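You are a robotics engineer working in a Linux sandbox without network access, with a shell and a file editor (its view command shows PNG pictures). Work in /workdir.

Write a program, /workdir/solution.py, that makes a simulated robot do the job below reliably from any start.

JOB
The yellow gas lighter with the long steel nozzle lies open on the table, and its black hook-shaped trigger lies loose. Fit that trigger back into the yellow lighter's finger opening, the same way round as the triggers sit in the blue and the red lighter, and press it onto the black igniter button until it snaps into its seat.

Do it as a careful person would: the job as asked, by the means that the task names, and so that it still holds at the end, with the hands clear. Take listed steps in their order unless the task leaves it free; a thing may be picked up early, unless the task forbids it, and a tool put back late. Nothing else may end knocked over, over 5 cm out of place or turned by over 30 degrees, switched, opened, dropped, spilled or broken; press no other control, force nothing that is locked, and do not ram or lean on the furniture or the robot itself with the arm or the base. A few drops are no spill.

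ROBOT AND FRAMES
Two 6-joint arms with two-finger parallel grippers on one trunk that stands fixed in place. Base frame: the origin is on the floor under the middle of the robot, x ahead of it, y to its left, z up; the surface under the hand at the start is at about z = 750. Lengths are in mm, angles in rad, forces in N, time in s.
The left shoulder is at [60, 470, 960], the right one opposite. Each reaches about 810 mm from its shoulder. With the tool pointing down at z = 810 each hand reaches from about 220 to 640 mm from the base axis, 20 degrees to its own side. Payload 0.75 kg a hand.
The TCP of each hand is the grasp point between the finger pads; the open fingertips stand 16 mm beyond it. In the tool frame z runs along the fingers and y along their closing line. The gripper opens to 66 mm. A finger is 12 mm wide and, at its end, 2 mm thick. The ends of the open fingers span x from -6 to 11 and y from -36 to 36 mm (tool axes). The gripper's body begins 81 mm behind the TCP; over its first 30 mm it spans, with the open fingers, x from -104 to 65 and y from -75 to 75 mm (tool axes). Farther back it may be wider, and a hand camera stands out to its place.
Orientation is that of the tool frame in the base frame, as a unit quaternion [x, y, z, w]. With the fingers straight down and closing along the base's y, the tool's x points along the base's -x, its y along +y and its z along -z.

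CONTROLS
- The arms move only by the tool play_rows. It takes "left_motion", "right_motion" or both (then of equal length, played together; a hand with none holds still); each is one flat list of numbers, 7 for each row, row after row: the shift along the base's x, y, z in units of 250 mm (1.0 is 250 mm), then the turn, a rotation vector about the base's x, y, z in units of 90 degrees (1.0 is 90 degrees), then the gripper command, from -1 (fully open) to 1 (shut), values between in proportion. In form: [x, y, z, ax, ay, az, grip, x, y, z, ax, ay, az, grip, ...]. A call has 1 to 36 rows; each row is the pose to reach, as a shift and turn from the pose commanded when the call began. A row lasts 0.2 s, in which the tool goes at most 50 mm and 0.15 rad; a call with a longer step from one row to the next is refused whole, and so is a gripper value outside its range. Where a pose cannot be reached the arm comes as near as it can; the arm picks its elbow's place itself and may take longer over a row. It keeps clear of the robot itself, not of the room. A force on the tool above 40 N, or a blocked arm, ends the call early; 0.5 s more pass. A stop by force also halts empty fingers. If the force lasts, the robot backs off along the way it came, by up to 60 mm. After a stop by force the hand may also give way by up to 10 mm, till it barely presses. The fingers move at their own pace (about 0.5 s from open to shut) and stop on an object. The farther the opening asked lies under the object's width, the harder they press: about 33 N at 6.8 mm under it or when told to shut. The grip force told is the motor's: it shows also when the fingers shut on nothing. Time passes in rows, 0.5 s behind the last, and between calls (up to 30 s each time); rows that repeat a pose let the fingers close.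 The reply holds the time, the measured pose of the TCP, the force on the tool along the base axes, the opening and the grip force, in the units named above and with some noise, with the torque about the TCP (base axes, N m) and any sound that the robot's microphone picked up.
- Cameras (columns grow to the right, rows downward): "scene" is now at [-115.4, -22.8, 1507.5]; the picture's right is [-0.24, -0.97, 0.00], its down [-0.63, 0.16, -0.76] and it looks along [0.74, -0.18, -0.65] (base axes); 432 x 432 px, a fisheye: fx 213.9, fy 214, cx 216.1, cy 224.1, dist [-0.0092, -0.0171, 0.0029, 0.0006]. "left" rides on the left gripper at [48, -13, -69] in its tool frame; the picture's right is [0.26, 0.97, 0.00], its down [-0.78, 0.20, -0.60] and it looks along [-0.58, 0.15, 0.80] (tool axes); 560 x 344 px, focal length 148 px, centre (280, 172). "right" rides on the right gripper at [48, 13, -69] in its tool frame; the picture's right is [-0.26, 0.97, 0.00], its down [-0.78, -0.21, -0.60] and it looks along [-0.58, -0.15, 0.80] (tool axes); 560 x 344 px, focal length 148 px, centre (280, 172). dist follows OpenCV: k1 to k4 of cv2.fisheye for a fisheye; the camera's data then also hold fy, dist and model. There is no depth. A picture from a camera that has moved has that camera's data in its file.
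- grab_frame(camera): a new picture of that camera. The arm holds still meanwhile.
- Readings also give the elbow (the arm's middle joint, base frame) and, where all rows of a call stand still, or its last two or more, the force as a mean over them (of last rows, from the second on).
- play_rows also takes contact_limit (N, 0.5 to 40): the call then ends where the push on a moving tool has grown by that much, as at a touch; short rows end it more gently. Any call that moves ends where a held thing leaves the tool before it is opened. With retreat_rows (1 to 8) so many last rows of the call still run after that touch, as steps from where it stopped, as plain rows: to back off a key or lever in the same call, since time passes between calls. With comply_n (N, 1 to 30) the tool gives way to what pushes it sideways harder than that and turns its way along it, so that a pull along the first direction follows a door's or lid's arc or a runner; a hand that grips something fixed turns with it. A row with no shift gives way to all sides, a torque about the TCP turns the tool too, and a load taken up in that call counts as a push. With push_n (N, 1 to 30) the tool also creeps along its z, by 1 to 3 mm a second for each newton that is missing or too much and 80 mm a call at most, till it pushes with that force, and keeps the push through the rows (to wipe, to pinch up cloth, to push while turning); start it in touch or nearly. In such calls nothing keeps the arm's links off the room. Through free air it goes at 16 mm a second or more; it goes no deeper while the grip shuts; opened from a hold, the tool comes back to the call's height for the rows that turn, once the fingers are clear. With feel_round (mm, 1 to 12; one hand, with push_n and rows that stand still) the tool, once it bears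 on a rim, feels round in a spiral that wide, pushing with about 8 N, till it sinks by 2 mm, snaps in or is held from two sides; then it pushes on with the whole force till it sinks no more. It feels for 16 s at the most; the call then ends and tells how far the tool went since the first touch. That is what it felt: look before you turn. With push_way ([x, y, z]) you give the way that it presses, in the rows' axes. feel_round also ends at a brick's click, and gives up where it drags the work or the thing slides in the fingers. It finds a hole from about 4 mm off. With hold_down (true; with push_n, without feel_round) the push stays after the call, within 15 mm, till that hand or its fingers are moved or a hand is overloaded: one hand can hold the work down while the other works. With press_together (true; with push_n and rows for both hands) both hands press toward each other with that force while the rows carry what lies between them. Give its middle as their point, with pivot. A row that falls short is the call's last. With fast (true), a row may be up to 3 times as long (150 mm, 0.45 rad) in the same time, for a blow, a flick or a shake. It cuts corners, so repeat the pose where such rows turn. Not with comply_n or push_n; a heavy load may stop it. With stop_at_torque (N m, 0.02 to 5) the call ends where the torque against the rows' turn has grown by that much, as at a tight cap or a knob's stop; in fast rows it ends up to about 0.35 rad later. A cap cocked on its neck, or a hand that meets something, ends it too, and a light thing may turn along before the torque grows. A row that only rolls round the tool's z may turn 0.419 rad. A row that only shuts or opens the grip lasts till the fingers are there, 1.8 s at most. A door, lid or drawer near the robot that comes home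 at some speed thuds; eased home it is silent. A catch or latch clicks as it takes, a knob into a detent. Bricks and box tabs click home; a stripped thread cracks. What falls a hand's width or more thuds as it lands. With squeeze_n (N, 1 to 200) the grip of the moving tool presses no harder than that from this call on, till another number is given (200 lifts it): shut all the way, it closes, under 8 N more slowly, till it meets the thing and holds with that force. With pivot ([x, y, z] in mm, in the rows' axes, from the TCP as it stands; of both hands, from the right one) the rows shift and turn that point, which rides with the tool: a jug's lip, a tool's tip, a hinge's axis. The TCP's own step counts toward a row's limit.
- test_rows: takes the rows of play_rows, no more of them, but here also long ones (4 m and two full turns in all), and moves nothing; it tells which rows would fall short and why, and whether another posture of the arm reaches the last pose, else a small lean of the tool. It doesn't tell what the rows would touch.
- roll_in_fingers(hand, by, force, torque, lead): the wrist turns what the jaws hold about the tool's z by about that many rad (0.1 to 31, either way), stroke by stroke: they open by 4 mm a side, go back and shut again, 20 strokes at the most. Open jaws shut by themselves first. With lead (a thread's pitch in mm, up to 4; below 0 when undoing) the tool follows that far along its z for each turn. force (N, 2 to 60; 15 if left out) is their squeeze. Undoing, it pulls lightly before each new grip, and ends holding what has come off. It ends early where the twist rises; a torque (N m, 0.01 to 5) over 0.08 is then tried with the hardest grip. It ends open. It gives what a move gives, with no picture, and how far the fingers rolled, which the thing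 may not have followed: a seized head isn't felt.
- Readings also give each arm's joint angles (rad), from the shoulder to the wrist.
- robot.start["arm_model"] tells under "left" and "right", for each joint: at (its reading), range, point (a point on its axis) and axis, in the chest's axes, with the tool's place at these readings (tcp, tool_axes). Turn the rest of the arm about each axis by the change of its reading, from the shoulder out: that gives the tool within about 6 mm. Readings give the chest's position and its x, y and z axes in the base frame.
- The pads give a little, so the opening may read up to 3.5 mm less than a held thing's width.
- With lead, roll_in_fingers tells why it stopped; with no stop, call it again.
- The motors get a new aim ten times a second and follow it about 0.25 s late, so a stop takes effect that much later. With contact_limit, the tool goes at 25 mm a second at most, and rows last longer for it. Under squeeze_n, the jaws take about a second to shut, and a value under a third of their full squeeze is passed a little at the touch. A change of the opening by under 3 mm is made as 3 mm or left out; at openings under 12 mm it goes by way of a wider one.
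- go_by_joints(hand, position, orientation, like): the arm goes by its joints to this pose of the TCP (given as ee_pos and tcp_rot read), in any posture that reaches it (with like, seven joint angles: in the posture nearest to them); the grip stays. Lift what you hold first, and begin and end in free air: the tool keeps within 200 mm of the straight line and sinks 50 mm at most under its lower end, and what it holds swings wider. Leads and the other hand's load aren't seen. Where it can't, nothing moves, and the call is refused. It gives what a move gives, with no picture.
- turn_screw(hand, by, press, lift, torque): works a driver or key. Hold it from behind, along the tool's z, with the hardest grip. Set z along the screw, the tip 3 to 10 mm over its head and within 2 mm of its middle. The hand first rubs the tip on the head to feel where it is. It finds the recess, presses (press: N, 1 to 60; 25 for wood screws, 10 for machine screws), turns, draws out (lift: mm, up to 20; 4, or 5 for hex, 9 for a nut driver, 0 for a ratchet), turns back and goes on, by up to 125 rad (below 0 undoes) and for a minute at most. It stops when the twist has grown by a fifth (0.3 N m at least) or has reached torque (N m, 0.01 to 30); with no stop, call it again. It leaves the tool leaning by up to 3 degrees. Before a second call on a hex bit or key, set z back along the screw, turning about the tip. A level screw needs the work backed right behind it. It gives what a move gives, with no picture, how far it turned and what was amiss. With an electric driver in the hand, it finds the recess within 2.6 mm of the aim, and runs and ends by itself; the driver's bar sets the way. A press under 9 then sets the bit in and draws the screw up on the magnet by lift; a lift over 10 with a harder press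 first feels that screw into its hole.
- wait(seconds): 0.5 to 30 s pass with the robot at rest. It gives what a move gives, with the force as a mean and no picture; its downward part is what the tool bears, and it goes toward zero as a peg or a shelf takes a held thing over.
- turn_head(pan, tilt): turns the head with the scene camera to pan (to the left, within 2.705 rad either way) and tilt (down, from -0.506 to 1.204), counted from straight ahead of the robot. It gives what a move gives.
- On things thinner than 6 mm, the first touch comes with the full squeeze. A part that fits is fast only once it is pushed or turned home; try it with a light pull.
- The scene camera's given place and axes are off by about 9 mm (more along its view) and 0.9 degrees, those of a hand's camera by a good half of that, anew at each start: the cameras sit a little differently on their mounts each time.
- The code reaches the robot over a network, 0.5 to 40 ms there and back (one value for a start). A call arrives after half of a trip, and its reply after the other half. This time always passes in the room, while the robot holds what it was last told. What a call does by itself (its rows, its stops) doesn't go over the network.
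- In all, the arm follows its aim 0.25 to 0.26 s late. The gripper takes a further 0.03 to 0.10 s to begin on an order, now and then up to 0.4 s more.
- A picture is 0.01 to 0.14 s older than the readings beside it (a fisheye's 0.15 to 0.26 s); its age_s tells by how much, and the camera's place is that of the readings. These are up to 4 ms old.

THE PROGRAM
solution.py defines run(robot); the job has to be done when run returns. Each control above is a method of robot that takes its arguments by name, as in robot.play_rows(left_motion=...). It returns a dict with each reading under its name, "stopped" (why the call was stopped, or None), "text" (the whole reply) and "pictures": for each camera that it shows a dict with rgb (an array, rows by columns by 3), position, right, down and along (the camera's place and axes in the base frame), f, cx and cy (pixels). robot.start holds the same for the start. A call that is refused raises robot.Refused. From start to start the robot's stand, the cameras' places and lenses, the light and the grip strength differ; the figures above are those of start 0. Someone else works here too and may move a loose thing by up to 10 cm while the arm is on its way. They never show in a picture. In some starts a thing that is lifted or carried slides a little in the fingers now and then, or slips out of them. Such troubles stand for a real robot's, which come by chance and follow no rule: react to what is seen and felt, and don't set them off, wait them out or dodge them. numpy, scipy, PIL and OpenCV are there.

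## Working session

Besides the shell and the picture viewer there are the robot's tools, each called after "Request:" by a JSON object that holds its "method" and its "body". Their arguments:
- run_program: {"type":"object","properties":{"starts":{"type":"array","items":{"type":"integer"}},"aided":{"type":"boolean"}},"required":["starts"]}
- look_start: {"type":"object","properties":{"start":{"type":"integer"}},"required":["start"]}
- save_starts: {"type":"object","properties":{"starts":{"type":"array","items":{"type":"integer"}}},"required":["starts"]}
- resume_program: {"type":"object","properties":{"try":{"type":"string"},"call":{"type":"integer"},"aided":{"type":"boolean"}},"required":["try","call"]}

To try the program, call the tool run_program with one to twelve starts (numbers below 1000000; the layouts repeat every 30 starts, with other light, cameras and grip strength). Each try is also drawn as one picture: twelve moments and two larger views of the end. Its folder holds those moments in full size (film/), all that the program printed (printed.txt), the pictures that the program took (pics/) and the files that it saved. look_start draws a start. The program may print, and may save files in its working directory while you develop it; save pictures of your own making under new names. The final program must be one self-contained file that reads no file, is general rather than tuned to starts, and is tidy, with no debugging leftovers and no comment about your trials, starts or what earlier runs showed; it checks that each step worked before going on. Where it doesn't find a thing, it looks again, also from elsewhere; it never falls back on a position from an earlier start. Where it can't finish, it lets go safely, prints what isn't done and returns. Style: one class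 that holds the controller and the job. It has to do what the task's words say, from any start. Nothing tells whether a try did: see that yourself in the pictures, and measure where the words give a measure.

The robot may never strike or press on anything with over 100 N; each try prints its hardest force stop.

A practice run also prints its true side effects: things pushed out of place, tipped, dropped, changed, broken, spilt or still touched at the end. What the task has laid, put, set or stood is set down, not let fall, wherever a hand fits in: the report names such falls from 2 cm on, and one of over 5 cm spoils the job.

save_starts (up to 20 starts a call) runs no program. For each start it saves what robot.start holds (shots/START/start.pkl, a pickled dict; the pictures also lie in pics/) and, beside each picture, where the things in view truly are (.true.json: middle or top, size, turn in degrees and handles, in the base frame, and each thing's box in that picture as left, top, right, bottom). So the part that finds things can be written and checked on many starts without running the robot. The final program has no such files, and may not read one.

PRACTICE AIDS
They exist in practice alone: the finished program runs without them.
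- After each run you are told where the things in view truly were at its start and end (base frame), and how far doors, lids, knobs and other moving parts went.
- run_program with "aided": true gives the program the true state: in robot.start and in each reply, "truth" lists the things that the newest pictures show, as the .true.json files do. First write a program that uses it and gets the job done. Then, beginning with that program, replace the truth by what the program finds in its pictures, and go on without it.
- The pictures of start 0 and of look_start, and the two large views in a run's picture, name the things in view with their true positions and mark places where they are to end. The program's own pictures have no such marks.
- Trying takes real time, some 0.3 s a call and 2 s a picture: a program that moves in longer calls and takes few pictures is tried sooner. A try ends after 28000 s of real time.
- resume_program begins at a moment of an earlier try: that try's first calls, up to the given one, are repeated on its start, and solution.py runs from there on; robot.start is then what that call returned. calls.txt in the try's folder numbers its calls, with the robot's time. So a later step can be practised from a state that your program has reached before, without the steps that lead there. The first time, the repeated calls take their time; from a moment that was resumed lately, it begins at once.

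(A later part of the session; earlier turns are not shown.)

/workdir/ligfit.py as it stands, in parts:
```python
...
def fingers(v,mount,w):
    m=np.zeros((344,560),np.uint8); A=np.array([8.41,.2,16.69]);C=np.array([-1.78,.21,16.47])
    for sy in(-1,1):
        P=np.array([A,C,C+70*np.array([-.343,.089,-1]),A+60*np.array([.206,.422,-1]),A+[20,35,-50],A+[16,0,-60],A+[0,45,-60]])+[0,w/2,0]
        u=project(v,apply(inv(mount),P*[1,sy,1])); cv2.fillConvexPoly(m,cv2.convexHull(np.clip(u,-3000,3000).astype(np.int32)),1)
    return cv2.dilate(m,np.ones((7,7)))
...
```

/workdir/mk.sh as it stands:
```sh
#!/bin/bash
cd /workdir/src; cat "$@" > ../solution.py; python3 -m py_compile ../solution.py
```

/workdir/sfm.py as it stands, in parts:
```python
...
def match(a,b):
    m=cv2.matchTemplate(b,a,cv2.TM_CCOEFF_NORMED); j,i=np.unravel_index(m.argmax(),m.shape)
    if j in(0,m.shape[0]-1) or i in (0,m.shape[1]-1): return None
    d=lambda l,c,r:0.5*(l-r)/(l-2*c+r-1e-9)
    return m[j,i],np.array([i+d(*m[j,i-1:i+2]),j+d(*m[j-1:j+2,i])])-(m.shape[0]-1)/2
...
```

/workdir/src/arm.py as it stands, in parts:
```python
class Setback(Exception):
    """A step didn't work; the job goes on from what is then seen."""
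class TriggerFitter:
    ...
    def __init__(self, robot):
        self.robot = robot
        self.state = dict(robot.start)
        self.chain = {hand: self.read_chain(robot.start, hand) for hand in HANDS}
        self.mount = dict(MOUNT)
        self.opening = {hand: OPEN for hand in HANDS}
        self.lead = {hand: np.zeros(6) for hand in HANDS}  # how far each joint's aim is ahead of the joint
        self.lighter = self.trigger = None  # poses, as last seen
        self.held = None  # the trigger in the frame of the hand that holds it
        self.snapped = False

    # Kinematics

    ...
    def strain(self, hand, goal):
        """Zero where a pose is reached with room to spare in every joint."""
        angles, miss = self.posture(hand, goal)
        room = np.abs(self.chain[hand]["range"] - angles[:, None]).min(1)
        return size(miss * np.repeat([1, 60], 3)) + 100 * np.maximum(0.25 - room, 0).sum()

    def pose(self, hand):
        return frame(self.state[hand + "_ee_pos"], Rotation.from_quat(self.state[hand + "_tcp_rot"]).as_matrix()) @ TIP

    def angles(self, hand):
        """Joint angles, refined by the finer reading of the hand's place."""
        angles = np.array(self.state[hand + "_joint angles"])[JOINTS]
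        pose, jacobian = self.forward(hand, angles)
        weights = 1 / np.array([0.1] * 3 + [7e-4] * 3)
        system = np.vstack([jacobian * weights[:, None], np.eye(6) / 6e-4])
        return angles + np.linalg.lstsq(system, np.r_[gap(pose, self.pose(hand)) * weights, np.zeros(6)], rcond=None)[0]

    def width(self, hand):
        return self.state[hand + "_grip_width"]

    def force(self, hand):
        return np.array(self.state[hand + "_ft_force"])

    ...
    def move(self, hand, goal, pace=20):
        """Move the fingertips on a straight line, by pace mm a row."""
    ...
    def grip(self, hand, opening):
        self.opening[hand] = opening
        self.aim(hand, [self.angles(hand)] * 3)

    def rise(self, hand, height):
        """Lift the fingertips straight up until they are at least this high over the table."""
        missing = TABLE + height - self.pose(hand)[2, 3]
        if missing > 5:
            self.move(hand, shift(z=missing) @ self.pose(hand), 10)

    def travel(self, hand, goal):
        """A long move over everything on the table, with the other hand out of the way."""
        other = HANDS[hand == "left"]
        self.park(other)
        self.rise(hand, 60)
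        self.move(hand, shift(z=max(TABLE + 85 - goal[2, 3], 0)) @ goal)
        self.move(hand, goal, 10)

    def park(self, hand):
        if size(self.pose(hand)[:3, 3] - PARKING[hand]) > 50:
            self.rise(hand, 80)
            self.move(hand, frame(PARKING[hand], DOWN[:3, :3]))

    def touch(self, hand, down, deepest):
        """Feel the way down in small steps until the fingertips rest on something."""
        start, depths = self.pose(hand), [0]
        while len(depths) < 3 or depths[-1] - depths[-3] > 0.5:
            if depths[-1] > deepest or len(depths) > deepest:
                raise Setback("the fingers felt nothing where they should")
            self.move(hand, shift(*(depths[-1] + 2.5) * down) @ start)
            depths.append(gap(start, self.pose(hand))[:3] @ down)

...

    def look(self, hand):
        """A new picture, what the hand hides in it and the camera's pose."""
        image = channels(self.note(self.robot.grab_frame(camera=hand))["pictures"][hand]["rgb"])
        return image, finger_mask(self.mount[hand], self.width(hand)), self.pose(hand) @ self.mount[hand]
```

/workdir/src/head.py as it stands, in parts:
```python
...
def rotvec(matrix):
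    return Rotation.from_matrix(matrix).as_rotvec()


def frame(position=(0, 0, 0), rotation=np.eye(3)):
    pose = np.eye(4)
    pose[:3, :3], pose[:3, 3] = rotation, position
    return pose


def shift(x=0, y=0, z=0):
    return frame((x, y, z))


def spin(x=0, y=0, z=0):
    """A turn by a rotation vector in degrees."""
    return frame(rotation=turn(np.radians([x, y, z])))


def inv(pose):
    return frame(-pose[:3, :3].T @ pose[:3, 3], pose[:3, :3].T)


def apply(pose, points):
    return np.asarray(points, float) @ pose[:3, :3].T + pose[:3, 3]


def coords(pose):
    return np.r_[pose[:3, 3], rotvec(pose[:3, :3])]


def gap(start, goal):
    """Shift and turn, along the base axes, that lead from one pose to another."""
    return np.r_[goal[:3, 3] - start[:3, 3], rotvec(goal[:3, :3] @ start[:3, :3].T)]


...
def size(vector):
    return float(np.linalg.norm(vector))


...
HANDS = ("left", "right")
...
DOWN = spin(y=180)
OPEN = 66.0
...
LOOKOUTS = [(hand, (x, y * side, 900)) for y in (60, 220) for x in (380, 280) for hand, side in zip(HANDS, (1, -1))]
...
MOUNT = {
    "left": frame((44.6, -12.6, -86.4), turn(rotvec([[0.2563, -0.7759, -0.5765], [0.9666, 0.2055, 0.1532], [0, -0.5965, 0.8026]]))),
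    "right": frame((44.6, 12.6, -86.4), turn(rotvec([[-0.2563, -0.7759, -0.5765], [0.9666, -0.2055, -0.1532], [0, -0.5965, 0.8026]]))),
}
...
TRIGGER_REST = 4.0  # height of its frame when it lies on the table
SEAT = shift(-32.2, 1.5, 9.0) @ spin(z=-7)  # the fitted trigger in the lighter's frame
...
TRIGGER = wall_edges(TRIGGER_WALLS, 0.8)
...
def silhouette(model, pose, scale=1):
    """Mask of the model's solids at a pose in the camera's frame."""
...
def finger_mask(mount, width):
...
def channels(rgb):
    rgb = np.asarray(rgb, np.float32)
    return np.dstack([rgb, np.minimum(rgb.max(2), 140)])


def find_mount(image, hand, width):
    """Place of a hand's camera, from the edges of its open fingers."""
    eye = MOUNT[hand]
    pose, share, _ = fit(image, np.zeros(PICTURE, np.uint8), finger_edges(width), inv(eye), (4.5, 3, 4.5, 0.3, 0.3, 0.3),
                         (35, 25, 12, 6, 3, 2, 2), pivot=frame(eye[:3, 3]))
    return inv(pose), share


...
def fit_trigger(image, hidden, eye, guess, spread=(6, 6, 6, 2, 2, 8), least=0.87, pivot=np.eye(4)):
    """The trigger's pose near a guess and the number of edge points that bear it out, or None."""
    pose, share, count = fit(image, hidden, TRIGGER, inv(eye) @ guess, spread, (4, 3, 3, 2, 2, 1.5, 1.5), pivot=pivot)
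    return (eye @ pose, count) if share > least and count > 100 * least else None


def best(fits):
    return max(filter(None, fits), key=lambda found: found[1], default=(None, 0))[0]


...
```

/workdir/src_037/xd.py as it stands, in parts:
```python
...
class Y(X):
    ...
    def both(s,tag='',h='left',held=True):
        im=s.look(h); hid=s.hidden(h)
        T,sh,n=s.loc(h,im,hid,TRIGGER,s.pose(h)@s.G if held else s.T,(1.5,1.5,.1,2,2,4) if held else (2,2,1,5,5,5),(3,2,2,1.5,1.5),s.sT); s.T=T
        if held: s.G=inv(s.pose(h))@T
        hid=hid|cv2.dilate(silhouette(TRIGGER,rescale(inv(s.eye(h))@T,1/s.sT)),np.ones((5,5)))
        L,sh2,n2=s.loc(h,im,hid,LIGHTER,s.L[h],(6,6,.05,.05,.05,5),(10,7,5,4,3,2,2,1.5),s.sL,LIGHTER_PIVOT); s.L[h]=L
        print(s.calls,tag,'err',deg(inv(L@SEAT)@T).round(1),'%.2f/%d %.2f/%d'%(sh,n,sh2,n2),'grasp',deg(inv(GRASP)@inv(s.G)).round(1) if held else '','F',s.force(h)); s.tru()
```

```bash
cd /workdir
python3 - <<'E'
p='src/arm.py'; t=open(p).read()
t=t.replace('''        self.held = None  # the trigger in the frame of the hand that holds it
        self.snapped = False
''','''        self.held = None  # the trigger in the frame of the hand that holds it
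        self.source = None  # where that hand took it
        self.laid_in = self.snapped = False
''')
t=t.replace("self.mount = dict(MOUNT)","self.mount = {}")
t=t.replace('''    def touch(self, hand, down, deepest):
        """Feel the way down in small steps until the fingertips rest on something."""
        start, depths = self.pose(hand), [0]
        while len(depths) < 3 or depths[-1] - depths[-3] > 0.5:
            if depths[-1] > deepest or len(depths) > deepest:
                raise Setback("the fingers felt nothing where they should")
            self.move(hand, shift(*(depths[-1] + 2.5) * down) @ start)
''','''    def touch(self, hand, down, deepest):
        """Feel the way down in small steps until the fingertips rest on something."""
        start, depths = self.pose(hand), [0]
        while len(depths) < 3 or depths[-1] - depths[-3] > 0.5:
            if depths[-1] > deepest or len(depths) > deepest:
                raise Setback("the fingers felt nothing where they should")
            self.move(hand, shift(*(depths[-1] + 2) * down) @ start)
''')
open(p,'w').write(t)
E
cat > src/job.py <<'E'
    def calibrate(self, hand):
        """Find how the hand's camera sits on its mount, from the open fingers in its picture."""
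        for place in [None] + LOOKOUTS[hand]:
            self.visit(hand, place)
            mount, share = find_mount(self.picture(hand), hand, self.width(hand))
            if share > 0.75:
                self.mount[hand] = mount
                return
        raise Setback(f"the {hand} camera doesn't show its fingers")

    def visit(self, hand, place):
        if place is not None:
            self.travel(hand, frame(place, DOWN[:3, :3]))

    def search(self, find, name):
        """Look for a thing from where the hands are, then from above each part of the table."""
        for places in [(None, None)] + list(zip(*LOOKOUTS.values())):
            for hand, place in zip(HANDS, places):
                self.visit(hand, place)
                found = find(*self.look(hand))
                if found is not None:
                    return found
        raise Setback(f"the {name} is nowhere to be seen")

    @staticmethod
    def follow(view, guess, fit_near, find, name):
        """A thing's pose in a new view: near its last one, else anywhere."""
        found = best([fit_near(*view, guess)])
        found = find(*view) if found is None else found
        if found is None:
            raise Setback(f"the {name} is no longer where it was")
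        return found

    def seat(self):
        return self.lighter @ SEAT

    def see_lighter(self, view):
        """Update the lighter's pose and tell how far its seat has moved."""
        before, self.lighter = self.seat(), self.follow(view, self.lighter, fit_lighter, find_lighter, "lighter")
        return size(gap(before, self.seat())[:3])

    def see_trigger(self, view):
        """Update the loose trigger's pose and tell how far it has moved."""
        before, self.trigger = self.trigger, self.follow(view, self.trigger, fit_trigger, find_trigger, "trigger")
        return size(gap(before, self.trigger)[:3])

    def see_held(self, hand):
        """Update the trigger's place in the fingers. Returns the view, with the trigger hidden in it."""
        image, hidden, eye = self.look(hand)
        found = fit_trigger(image, hidden, eye, self.pose(hand) @ self.held, (1.5, 1.5, 0.2, 4, 1, 4), 0.4, shift(-6.3, 8, 1))
        if found is None or not 8.5 < self.width(hand) < 14.5:
            raise Setback("the trigger isn't held as it should be")
        self.held = inv(self.pose(hand)) @ found[0]
        return image, hidden | cv2.dilate(silhouette(TRIGGER, inv(eye) @ found[0]), np.ones((5, 5))), eye

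    def see_seat(self, hand):
        """Shift and turn of the trigger from its seat, or None if it isn't near there."""
        view = self.look(hand)
        self.see_lighter(view)
        found = fit_trigger(*view, self.seat(), (3, 3, 1, 2, 6, 8), 0.45)
        return None if found is None else coords(inv(self.seat()) @ found[0])

    # The job

    def choose(self, stance, best_side, places):
        """The hand, and its stance to the trigger, that reaches these places of the trigger with most ease."""
        _, hand, side, lean = min(
            (sum(self.strain(hand, place @ stance(side, lean)) for place in places) + abs(lean) / 2 + 6 * (side != best_side),
             hand, side, lean) for hand in HANDS for side in (1, -1) for lean in range(-30, 31, 5))
        return hand, stance(side, lean)

    def hover(self, hand, stance):
        """Bring a hand over the seat and see the lighter from close by."""
        self.travel(hand, self.seat() @ shift(z=55) @ stance)
        if self.see_lighter(self.look(hand)) > 40:
            raise Setback("the lighter has moved")

    def pick(self, hand, stance):
        """Straddle the trigger, feel for the table, grip and lift."""
        self.travel(hand, self.trigger @ shift(z=60) @ stance)
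        self.grip(hand, 30)
        for height in (35, 18, 8):
            if self.see_trigger(self.look(hand)) > (40 if height > 30 else 10):
                raise Setback("the trigger has moved")
            self.move(hand, self.trigger @ shift(z=height) @ stance, 8)
        self.see_trigger(self.look(hand))
        self.settle(hand, self.trigger @ shift(z=5) @ stance, 1.5, 3)
        up = self.trigger[:3, 2]
        self.touch(hand, -up, 20)
        view = self.look(hand)
        self.see_trigger(view)
        tips = apply(self.pose(hand), [(x, y * self.width(hand) / 2, 0) for x in (-5, 5) for y in (-1, 1)])
        error = ((tips - self.trigger[:3, 3]) @ up).min() + TRIGGER_REST
        if abs(error) > 6:
            raise Setback("the fingers didn't reach the table beside the trigger")
        ray = self.trigger[:3, 3] - view[2][:3, 3]
        self.trigger = shift(*ray * error / (ray @ up)) @ self.trigger
        self.move(hand, self.trigger @ stance, 4)
        self.settle(hand, self.trigger @ stance, 1, 0.8)
        self.source, self.held = self.pose(hand), inv(self.pose(hand)) @ self.trigger
        self.grip(hand, 0)
        self.see_held(hand)
        self.move(hand, shift(*24 * up) @ self.pose(hand), 6)
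        self.see_held(hand)

    def release(self, hand):
        self.grip(hand, 21)
        self.held = None
        self.rise(hand, 35)

    def insert(self, hand):
        """Carry the trigger over the opening, lower it onto its seat and let go."""
        def goal(height):
            return self.seat() @ shift(z=height) @ inv(self.held)

        self.move(hand, goal(22), 10)
        for height, across, upright in ((18, 2, 3), (10, 1, 2), (7, 0.6, 1.5), (3.5, 0.8, 1)):
            self.see_lighter(self.see_held(hand))
            self.settle(hand, goal(height), across, upright)
        self.see_lighter(self.see_held(hand))
        self.release(hand)
        self.laid_in = True

    def press(self, hand, stance):
        """Press on the trigger with shut fingers, harder and harder, until it snaps in."""
        miss = self.see_seat(hand)
        if miss is None or size(miss[:2]) > 4 or abs(miss[5]) > 0.25:
            self.laid_in = False
            raise Setback("the trigger doesn't lie on its seat")
        self.grip(hand, 0)
        for height, across, upright in ((18, 2, 3), (10, 1, 2), (6, 0.8, 2)):
            self.settle(hand, self.seat() @ shift(z=height) @ stance, across, upright)
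            self.see_lighter(self.look(hand))
        down, depth = -self.lighter[:3, 2], 0
        self.touch(hand, down, 12)
        while not self.snapped and depth < 60 and self.force(hand) @ -down < 34:
            self.bear(hand, down, 4)
            depth += 4
        self.bear(hand, down, -depth)
        self.rise(hand, 45)
        self.grip(hand, 40)
        if not self.snapped:
            raise Setback("the trigger didn't snap in")

    def attempt(self):
        for hand in set(HANDS) - set(self.mount):
            self.calibrate(hand)
        self.lighter = self.search(find_lighter, "yellow lighter")
        if not self.laid_in:
            self.trigger = self.search(find_trigger, "trigger")
            hand, stance = self.choose(holding, -1, [self.trigger, self.seat()])
            self.hover(hand, stance)
            self.pick(hand, stance)
            self.insert(hand)
        hand, stance = self.choose(pressing, 1, [self.seat()])
        self.hover(hand, stance)
        if not self.snapped:
            self.press(hand, stance)
        miss = self.see_seat(hand)
        if miss is None or size(miss[:2]) > 3 or abs(miss[5]) > 0.2:
            self.snapped = False
            raise Setback("the trigger isn't seen in its seat")

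    def withdraw(self):
        """Put back what a hand still holds, then lift and open both."""
        for hand in HANDS:
            if self.held is not None and self.opening[hand] == 0:
                if self.width(hand) > 3:
                    self.travel(hand, shift(z=20) @ self.source)
                    self.settle(hand, shift(z=1) @ self.source, 2, 1)
                self.release(hand)
            self.rise(hand, 70)
            if self.opening[hand] != OPEN:
                self.grip(hand, OPEN)

    def run(self):
        for _ in range(ATTEMPTS):
            try:
                self.withdraw()
                self.attempt()
                trouble = None
                break
            except (Setback, self.robot.Refused) as error:
                trouble = error
                print(f"Setback: {error}")
        self.withdraw()
        for hand in HANDS:
            self.park(hand)
        print("The trigger has snapped into its seat." if trouble is None else f"The trigger isn't fitted: {trouble}")

E
python3 - <<'E'
p='/workdir/src/arm.py'; t=open(p).read()
a=t.index('    def look(')
t=t[:a]+'''    def picture(self, hand):
        return channels(self.note(self.robot.grab_frame(camera=hand))["pictures"][hand]["rgb"])

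    def look(self, hand):
        """A new picture, what the hand hides in it and the camera's pose."""
        return self.picture(hand), finger_mask(self.mount[hand], self.width(hand)), self.pose(hand) @ self.mount[hand]

'''
open(p,'w').write(t)
p='/workdir/src/head.py'; t=open(p).read()
import re
t=re.sub(r'LOOKOUTS = .*\n','LOOKOUTS = {hand: [(x, y * side, 900) for y in (60, 220) for x in (380, 280)] for hand, side in zip(HANDS, (1, -1))}\nATTEMPTS = 8\n',t)
open(p,'w').write(t)
E
cat > src/dbg.py <<'E'

import pickle, traceback
np.set_printoptions(precision=1, suppress=True, linewidth=170)
def deg(T): return np.r_[T[:3,3], np.degrees(rotvec(T[:3,:3]))]
_print=print
def log(*a):
    with open('log.txt','a') as f: _print(*a,file=f)
def print(*a): _print(*a); log(*a)
class Dbg(TriggerFitter):
    def __init__(s, robot):
        s.n=0; s.calls=0; s.log=[]; s.stance=np.eye(4); s.sum=[]; super().__init__(robot)
    def note(s, reply):
        s.calls+=1
        if reply.get('heard') or reply.get('stopped'): log('   call',s.calls,'HEARD',reply.get('heard'),'STOPPED',reply.get('stopped')); s.sum.append('%s@%d'%(reply.get('heard') or 'STOP',s.calls))
        return super().note(reply)
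    def keep(s,tag):
        pickle.dump({k:v for k,v in s.__dict__.items() if k!='robot'},open(f'state_{tag}_{s.calls}.pkl','wb')); log('KEPT',tag,'after call',s.calls)
    def load(s,path):
        r=s.robot; s.__dict__.update(pickle.load(open(path,'rb'))); s.robot=r; s.state.update(r.start)
    def look(s,hand):
        v=super().look(hand); s.n+=1
        pickle.dump(dict(rgb=v[0][...,:3].astype(np.uint8),hand=hand,pose=s.pose(hand),mount=s.mount[hand],width=s.width(hand),truth=s.state.get('truth'),call=s.calls,lighter=s.lighter,trigger=s.trigger,held=s.held),open(f'view_{s.n:03d}_{hand}.pkl','wb'))
        return v
    def true(s,name):
        c=[t for t in s.state.get('truth',[]) if t['name']==name and (t['centre'][0]<530 or t['centre'][1]>-200)]
        return c[0] if c else None
    def tru(s):
        t=s.true('lighter trigger'); b=s.true('yellow lighter igniter button'); l=s.true('gas lighter')
        if t and l:
            d=spin(z=-l['yaw'])[:3,:3]@(np.array(t['centre'])-l['centre'])
            return 'TRUE rel %s yaw %.0f tilt %s %s L %s %.0f'%(d.round(1),t['yaw']-l['yaw']+100.7,t['tilt'],t['foot_top_z'],l['centre'][:2],l['yaw'])
        return 'TRUE %s %s'%(t and (t['centre'],t['yaw'],t['tilt']),l and (l['centre'],l['yaw'])) if t or l else ''
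    def search(s,find,name):
        r=super().search(find,name); log(s.calls,'v%d'%s.n,'found',name,deg(r),s.tru()); return r
    def choose(s,f,side,places):
        h,st=super().choose(f,side,places); s.stance=st; z=st[:3,2]; lean=round(np.degrees(np.arctan2(z[1],-z[2]))); side=int(np.sign(st[1,0]))
        log(s.calls,'choose',h,'side',side,'lean',lean,[round(s.strain(h,p@st)) for p in places]); s.sum.append('%s%+d/%d'%(h[0],side,lean)); return h,st
    def see_lighter(s,view):
        r=super().see_lighter(view); log(s.calls,'v%d'%s.n,'lighter',deg(s.lighter),'moved %.1f'%r,s.tru()); return r
    def see_trigger(s,view):
        r=super().see_trigger(view); log(s.calls,'v%d'%s.n,'trigger',deg(s.trigger),'moved %.1f'%r,s.tru()); return r
    def see_held(s,h):
        r=super().see_held(h); log(s.calls,'v%d'%s.n,'held',deg(inv(s.held)@inv(s.stance)),'w',s.width(h),'seat',deg(inv(s.seat())@s.pose(h)@s.held)); return r
    def see_seat(s,h):
        r=super().see_seat(h); e=None if r is None else np.r_[r[:3],np.degrees(r[3:])]; log(s.calls,'v%d'%s.n,'seat',e); s.sum.append('seat%s'%(e if e is None else e[[0,1,4,5]])); return r
    def pick(s,h,stance):
        s.keep('pick'); return super().pick(h,stance)
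    def insert(s,h):
        s.keep('insert'); return super().insert(h)
    def press(s,h,stance):
        s.keep('press'); return super().press(h,stance)
    def withdraw(s):
        s.keep('withdraw'); return super().withdraw()
    def bear(s,h,way,d):
        if d<0: s.sum.append('press%d/%.0fN'%(-d,s.force(h)[2]))
        super().bear(h,way,d); R=s.lighter[:3,:3].T
        log(s.calls,'bear',d,'at',deg(inv(s.seat())@s.pose(h)@inv(s.stance))[:3],'F',R@s.force(h))
    def settle(s,h,goal,*a,**k):
        n=s.calls; r=super().settle(h,goal,*a,**k); e=gap(goal,s.pose(h)); log(s.calls,'  settle',s.calls-n,e[:3],np.degrees(e[3:])); return r
    def touch(s,h,*a):
        n=s.calls; p=s.pose(h); r=super().touch(h,*a); log(s.calls,'  touch',s.calls-n,gap(p,s.pose(h))[:3],s.pose(h)[:3,3],'F',s.force(h)); return r
    def play(s,hand,path):
        q=s.angles(hand); l=s.lead[hand].copy(); super().play(hand,path)
        s.log.append(dict(hand=hand,q0=q,path=np.array(path),q1=s.angles(hand),lead=l,lead1=s.lead[hand].copy(),F=s.force(hand),call=s.calls))
        pickle.dump(s.log,open('plays.pkl','wb'))

E
cat > src/r1.py <<'E'
def run(robot):
    c=Dbg(robot)
    try: c.run()
    except Exception: print(traceback.format_exc())
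    print(*c.sum)
E
./mk.sh head.py arm.py job.py dbg.py r1.py
```

```text
(no output)
```

Request:
{"method": "run_program", "body": {"starts": [2,3,4,5,6,7], "aided": true}}

```text
start 2: the program ran to its end; ended at 273 s after 175 calls; force stops 0; side effects: none; picture: runs/044_start2/film.png
truly, at the start (base frame, mm): yellow lighter igniter button middle [327.0, 111.0, 759.0], slid to -0.0 (shut 0.0, open 4.0); ignition wire middle [355.0, 108.0, 761.0]; lighter trigger middle [435.0, 13.0, 754.0], turned -90.0 degrees; gas hose middle [348.0, 105.0, 756.0]; gas lighter middle [381.0, 105.0, 757.0], turned 0.0 degrees; yellow lighter gas lever middle [316.0, 101.0, 761.0], slid to -0.0 (shut 0.0, open 4.0); yellow lighter flame lever middle [307.0, 88.0, 759.0], turned to 0.0 degrees (shut -14.0, open 14.0); lighter cover middle [598.0, 184.0, 755.0], turned 58.0 degrees; tape roll middle [622.0, 345.0, 763.0], turned -70.0 degrees; small screwdriver middle [625.0, -7.0, 758.0], turned 51.0 degrees; lighter cover middle [575.0, -243.0, 764.0], turned 3.0 degrees; tweezers middle [555.0, 476.0, 754.0], turned -8.0 degrees; tweezer arm middle [550.0, 481.0, 754.0], turned to -0.0 degrees (shut 0.0, open 4.0); lighter trigger middle [598.0, -239.0, 759.0], turned -90.0 degrees; gas lighter middle [631.0, -240.0, 757.0], turned 3.0 degrees; lace mat middle [650.0, 100.0, 750.0], its own corners [[526.0, 273.0, 750.0], [526.0, -73.0, 750.0], [774.0, -74.0, 750.0], [774.0, 273.0, 750.0]], 100% lying open
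truly, at the end (base frame, mm): yellow lighter igniter button middle [326.0, 112.0, 759.0], slid to -0.0 (shut 0.0, open 4.0); lighter trigger middle [349.0, 112.0, 763.0], turned -82.0 degrees; yellow lighter gas lever middle [315.0, 101.0, 761.0], slid to -0.0 (shut 0.0, open 4.0); ignition wire middle [354.0, 108.0, 758.0]; gas hose middle [347.0, 105.0, 756.0]; gas lighter middle [380.0, 105.0, 757.0], turned 0.0 degrees; yellow lighter flame lever middle [306.0, 88.0, 759.0], turned to 0.0 degrees (shut -14.0, open 14.0); lighter cover middle [585.0, -317.0, 764.0], turned -4.0 degrees; lighter cover middle [575.0, -243.0, 764.0], turned 3.0 degrees; gas lighter middle [642.0, -320.0, 757.0], turned -4.0 degrees; gas lighter middle [631.0, -240.0, 757.0], turned 3.0 degrees; candle snuffer middle [536.0, -517.0, 766.0], turned -78.0 degrees; tape roll middle [622.0, 345.0, 763.0], turned -70.0 degrees; lighter cover middle [598.0, 184.0, 755.0], turned 58.0 degrees; lighter collar middle [647.0, -246.0, 759.0], turned 5.0 degrees
truly, parts that move: yellow lighter igniter button slides from 0 (shut) to 4 (open) mm: -0 at the start, -0 to -0 on the way, -0 at the end; yellow lighter gas lever slides from 0 (shut) to 4 (open) mm: -0 at the start, -0 to -0 on the way, -0 at the end; yellow lighter flame lever turns from -14 (shut) to 14 (open) degrees: 0 at the start, 0 to 0 on the way, 0 at the end; tweezer arm turns from 0 (shut) to 4 (open) degrees: -0 at the start, -0 to -0 on the way, -0 at the end
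Setback: the trigger doesn't lie on its seat
Setback: the trigger is no longer where it was
Setback: the trigger is no longer where it was
Setback: the trigger is no longer where it was
Setback: the trigger is no longer where it was
Setback: the trigger is no longer where it was
Setback: the trigger is no longer where it was
Setback: the trigger is no longer where it was
The trigger isn't fitted: the trigger is no longer where it was
l-1/-10 l+1/0 seatNone l-1/0 l-1/0 l-1/0 l-1/0 l-1/0 l-1/0 l-1/0

start 3: the program ran to its end; ended at 577 s after 399 calls; force stops 0; side effects: none; picture: runs/044_start3/film.png
truly, at the start (base frame, mm): yellow lighter igniter button middle [327.0, 61.0, 759.0], slid to -0.0 (shut 0.0, open 4.0); lighter trigger middle [435.0, -37.0, 754.0], turned -90.0 degrees; yellow lighter flame lever middle [307.0, 38.0, 759.0], turned to 0.0 degrees (shut -14.0, open 14.0); yellow lighter gas lever middle [316.0, 51.0, 761.0], slid to -0.0 (shut 0.0, open 4.0); gas lighter middle [381.0, 55.0, 757.0], turned 0.0 degrees; ignition wire middle [355.0, 58.0, 761.0]; gas hose middle [348.0, 55.0, 756.0]; small screwdriver middle [625.0, -57.0, 758.0], turned 51.0 degrees; lighter cover middle [575.0, -293.0, 764.0], turned 3.0 degrees; lighter cover middle [598.0, 134.0, 755.0], turned 58.0 degrees; gas lighter middle [631.0, -290.0, 757.0], turned 3.0 degrees; tape roll middle [622.0, 295.0, 763.0], turned -70.0 degrees; tweezers middle [555.0, 426.0, 754.0], turned -8.0 degrees; lighter cover middle [585.0, -367.0, 764.0], turned -4.0 degrees; lighter collar middle [690.0, -66.0, 759.0], turned -174.0 degrees; lace mat middle [650.0, 50.0, 750.0], its own corners [[526.0, 223.0, 750.0], [526.0, -123.0, 750.0], [774.0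, -124.0, 750.0], [774.0, 223.0, 750.0]], 100% lying open
truly, at the end (base frame, mm): yellow lighter igniter button middle [324.0, 59.0, 759.0], slid to -0.0 (shut 0.0, open 4.0); lighter cover middle [575.0, -293.0, 764.0], turned 3.0 degrees; lighter trigger middle [348.0, 57.0, 758.0], turned -97.0 degrees; yellow lighter gas lever middle [313.0, 49.0, 761.0], slid to -0.0 (shut 0.0, open 4.0); ignition wire middle [352.0, 55.0, 757.0]; lighter cover middle [585.0, -367.0, 764.0], turned -4.0 degrees; gas hose middle [345.0, 53.0, 756.0]; gas lighter middle [378.0, 54.0, 757.0], turned 2.0 degrees; yellow lighter flame lever middle [304.0, 35.0, 759.0], turned to 0.0 degrees (shut -14.0, open 14.0); gas lighter middle [631.0, -290.0, 757.0], turned 3.0 degrees; pliers middle [548.0, 512.0, 758.0], turned -22.0 degrees; gas lighter middle [641.0, -370.0, 757.0], turned -4.0 degrees; tape roll middle [622.0, 295.0, 763.0], turned -70.0 degrees; candle snuffer middle [536.0, -567.0, 766.0], turned -78.0 degrees; lighter cover middle [598.0, 134.0, 755.0], turned 58.0 degrees; small screwdriver middle [625.0, -57.0, 758.0], turned 51.0 degrees
truly, parts that move: yellow lighter igniter button slides from 0 (shut) to 4 (open) mm: -0 at the start, -0 to -0 on the way, -0 at the end; yellow lighter flame lever turns from -14 (shut) to 14 (open) degrees: 0 at the start, 0 to 0 on the way, 0 at the end; yellow lighter gas lever slides from 0 (shut) to 4 (open) mm: -0 at the start, -0 to -0 on the way, -0 at the end; tweezer arm turns from 0 (shut) to 4 (open) degrees: -0 at the start, -0 to -0 on the way, -0 at the end
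Setback: the trigger isn't held as it should be
Setback: the lighter is no longer where it was
Setback: the trigger isn't held as it should be
Setback: the lighter is no longer where it was
Setback: the trigger isn't held as it should be
Setback: the lighter is no longer where it was
Setback: the left arm was stopped in row 4 (left hand): the held thing left the tool; the commanded pose is now the measured one
Setback: the trigger is no longer where it was
The trigger isn't fitted: the trigger is no longer where it was
l-1/-20 r-1/15 l-1/-25 r-1/10 l-1/-25 r-1/15 l-1/-25 STOP@365 l-1/0

start 4: the program ran to its end; ended at 114 s after 91 calls; force stops 0; side effects: none; picture: runs/044_start4/film.png
truly, at the start (base frame, mm): yellow lighter igniter button middle [277.0, 111.0, 759.0], slid to -0.0 (shut 0.0, open 4.0); lighter trigger middle [385.0, 13.0, 754.0], turned -90.0 degrees; ignition wire middle [305.0, 108.0, 761.0]; gas hose middle [298.0, 105.0, 756.0]; gas lighter middle [331.0, 105.0, 757.0], turned 0.0 degrees; yellow lighter gas lever middle [266.0, 101.0, 761.0], slid to -0.0 (shut 0.0, open 4.0); yellow lighter flame lever middle [257.0, 88.0, 759.0], turned to 0.0 degrees (shut -14.0, open 14.0); lighter cover middle [525.0, -243.0, 764.0], turned 3.0 degrees; lighter cover middle [548.0, 184.0, 755.0], turned 58.0 degrees; small screwdriver middle [575.0, -7.0, 758.0], turned 51.0 degrees; lighter trigger middle [548.0, -239.0, 759.0], turned -90.0 degrees; gas lighter middle [581.0, -240.0, 757.0], turned 3.0 degrees; tape roll middle [572.0, 345.0, 763.0], turned -70.0 degrees; lighter cover middle [535.0, -317.0, 764.0], turned -4.0 degrees; lace mat middle [600.0, 100.0, 750.0], its own corners [[476.0, 273.0, 750.0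], [476.0, -73.0, 750.0], [724.0, -74.0, 750.0], [724.0, 273.0, 750.0]], 100% lying open; lighter collar middle [597.0, -246.0, 759.0], turned 5.0 degrees
truly, at the end (base frame, mm): yellow lighter igniter button middle [280.0, 109.0, 759.0], slid to -0.0 (shut 0.0, open 4.0); lighter trigger middle [303.0, 103.0, 759.0], turned -109.0 degrees; ignition wire middle [307.0, 104.0, 757.0]; yellow lighter gas lever middle [269.0, 99.0, 761.0], slid to -0.0 (shut 0.0, open 4.0); gas hose middle [300.0, 101.0, 756.0]; gas lighter middle [334.0, 100.0, 757.0], turned -2.0 degrees; lighter cover middle [535.0, -317.0, 764.0], turned -4.0 degrees; yellow lighter flame lever middle [259.0, 86.0, 759.0], turned to 0.0 degrees (shut -14.0, open 14.0); lighter cover middle [525.0, -243.0, 764.0], turned 3.0 degrees; gas lighter middle [592.0, -320.0, 757.0], turned -4.0 degrees; gas lighter middle [581.0, -240.0, 757.0], turned 3.0 degrees; tape roll middle [572.0, 345.0, 763.0], turned -70.0 degrees; candle snuffer middle [486.0, -517.0, 766.0], turned -78.0 degrees; lighter cover middle [548.0, 184.0, 755.0], turned 58.0 degrees; lighter collar middle [597.0, -246.0, 759.0], turned 5.0 degrees; sponge middle [580.0, -560.0, 766.0]
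truly, parts that move: yellow lighter igniter button slides from 0 (shut) to 4 (open) mm: -0 at the start, -0 to -0 on the way, -0 at the end; yellow lighter gas lever slides from 0 (shut) to 4 (open) mm: -0 at the start, -0 to -0 on the way, -0 at the end; yellow lighter flame lever turns from -14 (shut) to 14 (open) degrees: 0 at the start, 0 to 0 on the way, 0 at the end
The trigger has snapped into its seat.
l-1/0 l+1/0 seat[-0.9 -0.8 14.3  2.9] snap@82 press16/28N seat[-0.5  0.1  0.7  2.7]

start 5: the program ran to its end; ended at 194 s after 143 calls; force stops 0; side effects: none; picture: runs/044_start5/film.png
truly, at the start (base frame, mm): yellow lighter igniter button middle [327.0, 11.0, 759.0], slid to -0.0 (shut 0.0, open 4.0); lighter trigger middle [435.0, -87.0, 754.0], turned -90.0 degrees; ignition wire middle [355.0, 8.0, 761.0]; yellow lighter gas lever middle [316.0, 1.0, 761.0], slid to -0.0 (shut 0.0, open 4.0); gas hose middle [348.0, 5.0, 756.0]; gas lighter middle [381.0, 5.0, 757.0], turned 0.0 degrees; small screwdriver middle [625.0, -107.0, 758.0], turned 51.0 degrees; lighter cover middle [575.0, -343.0, 764.0], turned 3.0 degrees; lighter trigger middle [598.0, -339.0, 759.0], turned -90.0 degrees; gas lighter middle [631.0, -340.0, 757.0], turned 3.0 degrees; lighter cover middle [598.0, 84.0, 755.0], turned 58.0 degrees; lighter cover middle [585.0, -417.0, 764.0], turned -4.0 degrees; lighter collar middle [690.0, -116.0, 759.0], turned -174.0 degrees; lighter collar middle [646.0, -346.0, 759.0], turned 5.0 degrees; lighter trigger middle [608.0, -415.0, 759.0], turned -90.0 degrees; gas lighter middle [641.0, -420.0, 757.0], turned -4.0 degrees
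truly, at the end (base frame, mm): yellow lighter igniter button middle [327.0, 10.0, 759.0], slid to -0.0 (shut 0.0, open 4.0); tweezers middle [555.0, 376.0, 754.0], turned -8.0 degrees; lighter cover middle [575.0, -343.0, 764.0], turned 3.0 degrees; pliers middle [548.0, 462.0, 758.0], turned -22.0 degrees; lighter cover middle [585.0, -417.0, 764.0], turned -4.0 degrees; gas lighter middle [631.0, -340.0, 757.0], turned 3.0 degrees; yellow lighter flame lever middle [307.0, -13.0, 759.0], turned to 0.0 degrees (shut -14.0, open 14.0); gas lighter middle [641.0, -420.0, 757.0], turned -4.0 degrees; yellow lighter gas lever middle [316.0, 0.0, 761.0], slid to -0.0 (shut 0.0, open 4.0); gas lighter middle [381.0, 3.0, 757.0], turned 0.0 degrees; lighter trigger middle [350.0, 5.0, 759.0], turned -108.0 degrees; gas hose middle [347.0, 3.0, 756.0]; ignition wire middle [354.0, 5.0, 757.0]; tape roll middle [622.0, 245.0, 763.0], turned -70.0 degrees; small screwdriver middle [625.0, -107.0, 758.0], turned 51.0 degrees; candle snuffer middle [536.0, -617.0, 766.0], turned -78.0 degrees
truly, parts that move: yellow lighter igniter button slides from 0 (shut) to 4 (open) mm: -0 at the start, -0 to 0.2 on the way, -0 at the end; yellow lighter gas lever slides from 0 (shut) to 4 (open) mm: -0 at the start, -0 to -0 on the way, -0 at the end; yellow lighter flame lever turns from -14 (shut) to 14 (open) degrees: 0 at the start, 0 to 0 on the way, 0 at the end; tweezer arm turns from 0 (shut) to 4 (open) degrees: -0 at the start, -0 to -0 on the way, -0 at the end
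Setback: the trigger isn't held as it should be
The trigger has snapped into its seat.
r-1/0 r-1/0 r+1/0 seat[ 0.4 -0.7  2.8 -0.3] snap@134 press16/19N seat[ 0.2 -0.2  1.4  1.5]

start 6: the program ran to its end; ended at 114 s after 91 calls; force stops 0; side effects: none; picture: runs/044_start6/film.png
truly, at the start (base frame, mm): yellow lighter igniter button middle [327.0, 111.0, 759.0], slid to -0.0 (shut 0.0, open 4.0); yellow lighter flame lever middle [307.0, 88.0, 759.0], turned to 0.0 degrees (shut -14.0, open 14.0); yellow lighter gas lever middle [316.0, 101.0, 761.0], slid to -0.0 (shut 0.0, open 4.0); gas lighter middle [381.0, 105.0, 757.0], turned 0.0 degrees; gas hose middle [348.0, 105.0, 756.0]; lighter trigger middle [435.0, 13.0, 754.0], turned -90.0 degrees; ignition wire middle [355.0, 108.0, 761.0]; tape roll middle [622.0, 345.0, 763.0], turned -70.0 degrees; lighter cover middle [598.0, 184.0, 755.0], turned 58.0 degrees; tweezers middle [555.0, 476.0, 754.0], turned -8.0 degrees; small screwdriver middle [625.0, -7.0, 758.0], turned 51.0 degrees; tweezer arm middle [550.0, 481.0, 754.0], turned to -0.0 degrees (shut 0.0, open 4.0); lighter cover middle [575.0, -243.0, 764.0], turned 3.0 degrees; pliers middle [548.0, 562.0, 758.0], turned -22.0 degrees; gas lighter middle [631.0, -240.0, 757.0], turned 3.0 degrees; tape tile middle [685.0, 425.0, 751.0], turned -82.0 degrees
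truly, at the end (base frame, mm): yellow lighter igniter button middle [326.0, 109.0, 759.0], slid to -0.0 (shut 0.0, open 4.0); yellow lighter gas lever middle [315.0, 99.0, 761.0], slid to -0.0 (shut 0.0, open 4.0); lighter trigger middle [349.0, 105.0, 759.0], turned -107.0 degrees; ignition wire middle [353.0, 105.0, 757.0]; gas hose middle [347.0, 103.0, 756.0]; gas lighter middle [380.0, 104.0, 757.0], turned 1.0 degrees; yellow lighter flame lever middle [306.0, 86.0, 759.0], turned to 0.0 degrees (shut -14.0, open 14.0); lighter cover middle [585.0, -317.0, 764.0], turned -4.0 degrees; lighter cover middle [575.0, -243.0, 764.0], turned 3.0 degrees; gas lighter middle [642.0, -320.0, 757.0], turned -4.0 degrees; gas lighter middle [631.0, -240.0, 757.0], turned 3.0 degrees; candle snuffer middle [536.0, -517.0, 766.0], turned -78.0 degrees; tape roll middle [622.0, 345.0, 763.0], turned -70.0 degrees; lighter cover middle [598.0, 184.0, 755.0], turned 58.0 degrees
truly, parts that move: yellow lighter igniter button slides from 0 (shut) to 4 (open) mm: -0 at the start, -0 to -0 on the way, -0 at the end; yellow lighter flame lever turns from -14 (shut) to 14 (open) degrees: 0 at the start, 0 to 0 on the way, 0 at the end; yellow lighter gas lever slides from 0 (shut) to 4 (open) mm: -0 at the start, -0 to -0 on the way, -0 at the end; tweezer arm turns from 0 (shut) to 4 (open) degrees: -0 at the start, -0 to -0 on the way, -0 at the end
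The trigger has snapped into its seat.
l-1/-5 l+1/0 seat[ 0.7 -0.3 10.8  3.3] snap@82 press16/27N seat[-0.1 -0.2  0.   1.9]

start 7: the program ran to its end; ended at 659 s after 325 calls; force stops 0; side effects: none; picture: runs/044_start7/film.png
truly, at the start (base frame, mm): lighter trigger middle [435.0, -37.0, 754.0], turned -90.0 degrees; ignition wire middle [355.0, 58.0, 761.0]; gas hose middle [348.0, 55.0, 756.0]; gas lighter middle [381.0, 55.0, 757.0], turned 0.0 degrees; yellow lighter gas lever middle [316.0, 51.0, 761.0], slid to -0.0 (shut 0.0, open 4.0); yellow lighter flame lever middle [307.0, 38.0, 759.0], turned to 0.0 degrees (shut -14.0, open 14.0); lighter cover middle [575.0, -293.0, 764.0], turned 3.0 degrees; small screwdriver middle [625.0, -57.0, 758.0], turned 51.0 degrees; gas lighter middle [631.0, -290.0, 757.0], turned 3.0 degrees; lighter trigger middle [598.0, -289.0, 759.0], turned -90.0 degrees; lighter cover middle [598.0, 134.0, 755.0], turned 58.0 degrees; lighter cover middle [585.0, -367.0, 764.0], turned -4.0 degrees; lighter collar middle [647.0, -296.0, 759.0], turned 5.0 degrees; tape roll middle [622.0, 295.0, 763.0], turned -70.0 degrees; lighter trigger middle [608.0, -365.0, 759.0], turned -90.0 degrees; gas lighter middle [641.0, -370.0, 757.0], turned -4.0 degrees
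truly, at the end (base frame, mm): yellow lighter igniter button middle [330.0, 65.0, 759.0], slid to -0.0 (shut 0.0, open 4.0); lighter cover middle [575.0, -293.0, 764.0], turned 3.0 degrees; yellow lighter gas lever middle [318.0, 55.0, 761.0], slid to -0.0 (shut 0.0, open 4.0); ignition wire middle [357.0, 60.0, 759.0]; lighter trigger middle [349.0, 55.0, 763.0], turned -107.0 degrees; gas hose middle [350.0, 57.0, 756.0]; gas lighter middle [383.0, 57.0, 757.0], turned -1.0 degrees; lighter cover middle [585.0, -367.0, 764.0], turned -4.0 degrees; yellow lighter flame lever middle [309.0, 42.0, 759.0], turned to 0.0 degrees (shut -14.0, open 14.0); gas lighter middle [631.0, -290.0, 757.0], turned 3.0 degrees; pliers middle [548.0, 512.0, 758.0], turned -22.0 degrees; gas lighter middle [641.0, -370.0, 757.0], turned -4.0 degrees; tape roll middle [622.0, 295.0, 763.0], turned -70.0 degrees; candle snuffer middle [536.0, -567.0, 766.0], turned -78.0 degrees; lighter cover middle [598.0, 134.0, 755.0], turned 58.0 degrees; small screwdriver middle [625.0, -57.0, 758.0], turned 51.0 degrees
truly, parts that move: yellow lighter gas lever slides from 0 (shut) to 4 (open) mm: -0 at the start, -0 to -0 on the way, -0 at the end; yellow lighter flame lever turns from -14 (shut) to 14 (open) degrees: 0 at the start, 0 to 0 on the way, 0 at the end; yellow lighter igniter button slides from 0 (shut) to 4 (open) mm: -0 at the start, -0 to -0 on the way, -0 at the end; tweezer arm turns from 0 (shut) to 4 (open) degrees: -0 at the start, -0 to -0 on the way, -0 at the end
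Setback: the lighter is no longer where it was
Setback: the trigger doesn't lie on its seat
Setback: the trigger is nowhere to be seen
Setback: the trigger is no longer where it was
Setback: the trigger is no longer where it was
Setback: the trigger is nowhere to be seen
Setback: the trigger is no longer where it was
Setback: the trigger is no longer where it was
The trigger isn't fitted: the trigger is no longer where it was
r-1/15 r-1/15 l+1/0 seatNone l-1/0 l-1/0 l-1/0 l-1/0
```

```bash
cd /workdir; cat > lg.py <<'E'
import sys,re,glob
t=open(sorted(glob.glob(f'runs/{sys.argv[1]}'))[0]+'/log.txt').read()
t=re.sub(r'(\d)\.0\b',r'\1',t); t=re.sub(r'(\d)\.(?=[ \]])',r'\1',t); t=re.sub(r' +',' ',t).replace('[ ','[').replace(' ]',']').replace('TRUE ','T ')
a,b=(int(sys.argv[2]),int(sys.argv[3])) if len(sys.argv)>3 else (0,9999); n=0
for l in t.split('\n'):
    m=re.match(r'(\d+) ',l)
    if m: n=int(m.group(1))
    if a<=n<=b and (len(sys.argv)<5 or re.search(sys.argv[4],l)): print(l)
E
python3 lg.py 044_start2 20 90; echo; python3 lg.py 044_start5 0 75
```

```text
20 v8 trigger [436.9 15.5 754.4 -1.8 3.5 15.3] moved 0.8 T rel [54 -92 -3] yaw 11 tilt 0 [750, 758] L [381, 105] 0
23 settle 3 [-0.1 -1.4 1.5] [-0.2 0.3 -0.2]
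26 touch 3 [-0.1 0.4 -9.6] [428.5 21.6 751.9] F [-8.1 11.7 15.8]
27 v9 trigger [437 15 754.7 -2 4.1 15.2] moved 0.6 T rel [54 -92 -3] yaw 11 tilt 0 [750, 758] L [381, 105] 0
31 settle 3 [-0.1 0.3 -0.5] [0.1 0.3 -0.3]
33 v10 held [0.4 0.3 -1 1.2 0.8 0.1] w 11.7 seat [92.7 -85.8 -3.3 -3.5 2.1 19.4]
35 v11 held [0.4 0.4 -1.2 0.9 1.1 0.3] w 11.7 seat [91.2 -81.4 7.6 -2.3 2.8 18.9]
KEPT insert after call 35
37 v12 held [0.4 1.2 -1.2 0.4 0.6 0.9] w 11.3 seat [2.5 -3.7 33.3 -0.3 0.6 -0.6]
37 v12 lighter [382.6 108.1 750.6 0.1 1.6 3.2] moved 0.8 T rel [-30 -3 35] yaw -8 tilt 4 [787, 797] L [381, 105] 0
39 settle 2 [-0.2 -0.2 -0.1] [-0.9 -1.4 0.2]
40 v13 held [0.4 1.2 -1.2 -0.8 0.6 0.6] w 11.3 seat [-0.2 -0.2 18.2 0.4 -1.4 0.5]
40 v13 lighter [383.7 109.6 748.6 0.6 2.4 3.4] moved 2.4 T rel [-33 0 21] yaw -7 tilt 3 [773, 783] L [381, 105] 0
43 settle 3 [0.3 0.5 -0.2] [-1.1 -1.8 0.6]
44 v14 held [0.5 1.2 -1.4 -0.2 0.3 0.4] w 11.3 seat [0.3 0.5 10.4 -1.6 -1.6 0.8]
44 v14 lighter [384.4 109.3 748.8 0.5 2.2 3.5] moved 0.7 T rel [-31 2 11] yaw -7 tilt 2 [764, 773] L [381, 105] 0
52 settle 8 [0.4 0 0.1] [-1.6 -2.6 0.7]
53 v15 held [0.4 1.3 -1.3 -1.2 0.3 0.3] w 11.3 seat [0.5 0.1 7.5 -0.5 -2.7 0.8]
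53 v15 lighter [383.6 109.4 749.1 -0 2 3.5] moved 0.9 T rel [-30 2 9] yaw -7 tilt 2 [761, 771] L [380, 105] 0
54 settle 1 [0.4 -0.5 0.3] [-1.6 -2.4 0.6]
55 v16 held [0.4 1.3 -1.3 -1.3 0.4 0.3] w 11.3 seat [0.4 -0.4 4.3 -1.3 -2.5 0.4]
55 v16 lighter [383.8 109.4 748.7 -0.1 2.2 3.5] moved 0.4 T rel [-31 1 6] yaw -7 tilt 2 [758, 768] L [380, 105] 0
57 choose left side 1 lean 0 [0]
62 v17 lighter [379.6 108 749.3 -3.1 1.6 3.1] moved 4.4 T rel [-31 7 6] yaw 19 tilt 4 [757, 768] L [380, 105] 0
KEPT press after call 62
63 v18 lighter [379.6 107.8 749.1 -3.8 1.6 3.1] moved 0.2 T rel [-31 7 6] yaw 19 tilt 4 [757, 768] L [380, 105] 0
63 v18 seat None
Setback: the trigger doesn't lie on its seat
KEPT withdraw after call 63
66 v19 found yellow lighter [379.1 107.9 749.5 -3.1 1.6 3.1] T rel [-31 7 6] yaw 19 tilt 4 [757, 768] L [380, 105] 0
67 v20 found trigger [346.3 113.5 763.7 -1.8 -1.7 22.7] T rel [-31 7 6] yaw 19 tilt 4 [757, 768] L [380, 105] 0
67 choose left side -1 lean 0 [0, 0]
71 v21 lighter [380.8 108.7 750.2 -1.1 1.5 3.3] moved 1.9 T rel [-31 7 6] yaw 19 tilt 4 [757, 768] L [380, 105] 0
KEPT pick after call 71
75 v22 trigger [348.1 115.1 762.4 -0.3 -1.7 23.1] moved 2.7 T rel [-31 7 6] yaw 19 tilt 4 [757, 768] L [380, 105] 0
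Setback: the trigger is no longer where it was
KEPT withdraw after call 77
80 v24 found yellow lighter [380.2 109.4 750.7 -1.4 0.7 3.2] T rel [-31 7 6] yaw 19 tilt 4 [757, 768] L [380, 105] 0
86 v27 found trigger [341.8 111 763.4 2.3 -0.9 22.4] T rel [-31 7 6] yaw 19 tilt 4 [757, 768] L [380, 105] 0
86 choose left side -1 lean 0 [0, 0]
89 v28 lighter [380.8 109.1 749.7 -0 1.6 3.4] moved 1.1 T rel [-31 7 6] yaw 19 tilt 4 [757, 768] L [380, 105] 0
KEPT pick after call 89
Setback: the trigger is no longer where it was
KEPT withdraw after call 93

KEPT withdraw after call 0
3 v1 found yellow lighter [377.1 -3.3 759.5 -3.2 -1.7 -1.2] T rel [54 -92 -3] yaw 11 tilt 0 [750, 758] L [381, 5] 0
4 v2 found trigger [427.6 -99.6 757.5 -1.6 0.7 9.8] T rel [54 -92 -3] yaw 11 tilt 0 [750, 758] L [381, 5] 0
4 choose right side -1 lean 0 [0, 1]
9 v3 lighter [382.6 5.3 750.8 -0.7 0.8 -0.4] moved 12.1 T rel [54 -92 -3] yaw 11 tilt 0 [750, 758] L [381, 5] 0
KEPT pick after call 9
13 v4 trigger [434.2 -87.7 757.8 -1.7 -1.9 11.1] moved 13.6 T rel [54 -92 -3] yaw 11 tilt 0 [750, 758] L [381, 5] 0
15 v5 trigger [434.1 -87.4 757.3 -2.3 -3.5 11] moved 0.6 T rel [54 -92 -3] yaw 11 tilt 0 [750, 758] L [381, 5] 0
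17 v6 trigger [434.4 -87.4 756.6 -3.3 -3.8 10.9] moved 0.8 T rel [54 -92 -3] yaw 11 tilt 0 [750, 758] L [381, 5] 0
19 v7 trigger [434.3 -87.3 756.4 -1.7 -3.6 10.9] moved 0.3 T rel [54 -92 -3] yaw 11 tilt 0 [750, 758] L [381, 5] 0
19 settle 0 [-0.1 -0.3 2.5] [-1.6 -0.6 -0.1]
26 touch 7 [0.8 -0.7 -11.5] [426.8 -80.1 751.7] F [-5.1 -5.7 11.9]
27 v8 trigger [434.5 -87.1 755.7 -1.5 -3.5 10.8] moved 0.7 T rel [54 -92 -3] yaw 11 tilt 0 [750, 758] L [381, 5] 0
37 settle 9 [2 1.5 4] [-0.5 0.3 -0.3]
Setback: the trigger isn't held as it should be
KEPT withdraw after call 39
52 v12 found yellow lighter [380.5 0.8 755.8 1.6 1.2 -1.5] T rel [52 -92 -3] yaw 13 tilt 0 [750, 758] L [381, 5] 0
53 v13 found trigger [428.4 -93 758.2 -1.6 -0.6 12.9] T rel [52 -92 -3] yaw 13 tilt 0 [750, 758] L [381, 5] 0
53 choose right side -1 lean 0 [0, 0]
59 v14 lighter [382 5.2 751.5 0.4 -0 -0.5] moved 6.5 T rel [52 -92 -3] yaw 13 tilt 0 [750, 758] L [381, 5] 0
KEPT pick after call 59
63 v15 trigger [433.1 -87 757.3 -1.5 -0.9 13.4] moved 7.7 T rel [52 -92 -3] yaw 13 tilt 0 [750, 758] L [381, 5] 0
65 v16 trigger [433 -87 757 -2.5 -2.7 13] moved 0.3 T rel [52 -92 -3] yaw 13 tilt 0 [750, 758] L [381, 5] 0
67 v17 trigger [432.9 -87 756.8 -2.4 -3.7 13] moved 0.3 T rel [52 -92 -3] yaw 13 tilt 0 [750, 758] L [381, 5] 0
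69 v18 trigger [432.9 -86.9 756.2 -1.9 -3.2 12.8] moved 0.6 T rel [52 -92 -3] yaw 13 tilt 0 [750, 758] L [381, 5] 0
69 settle 0 [-0.1 0.7 2.3] [-0.6 -0.6 -0.1]
74 touch 5 [0.9 -0.9 -11.3] [425.2 -79.1 751.5] F [2.6 3.8 14.4]
75 v19 trigger [433.4 -86.7 755.6 -0.8 -2.6 13.1] moved 0.7 T rel [52 -92 -3] yaw 13 tilt 0 [750, 758] L [381, 5] 0
```

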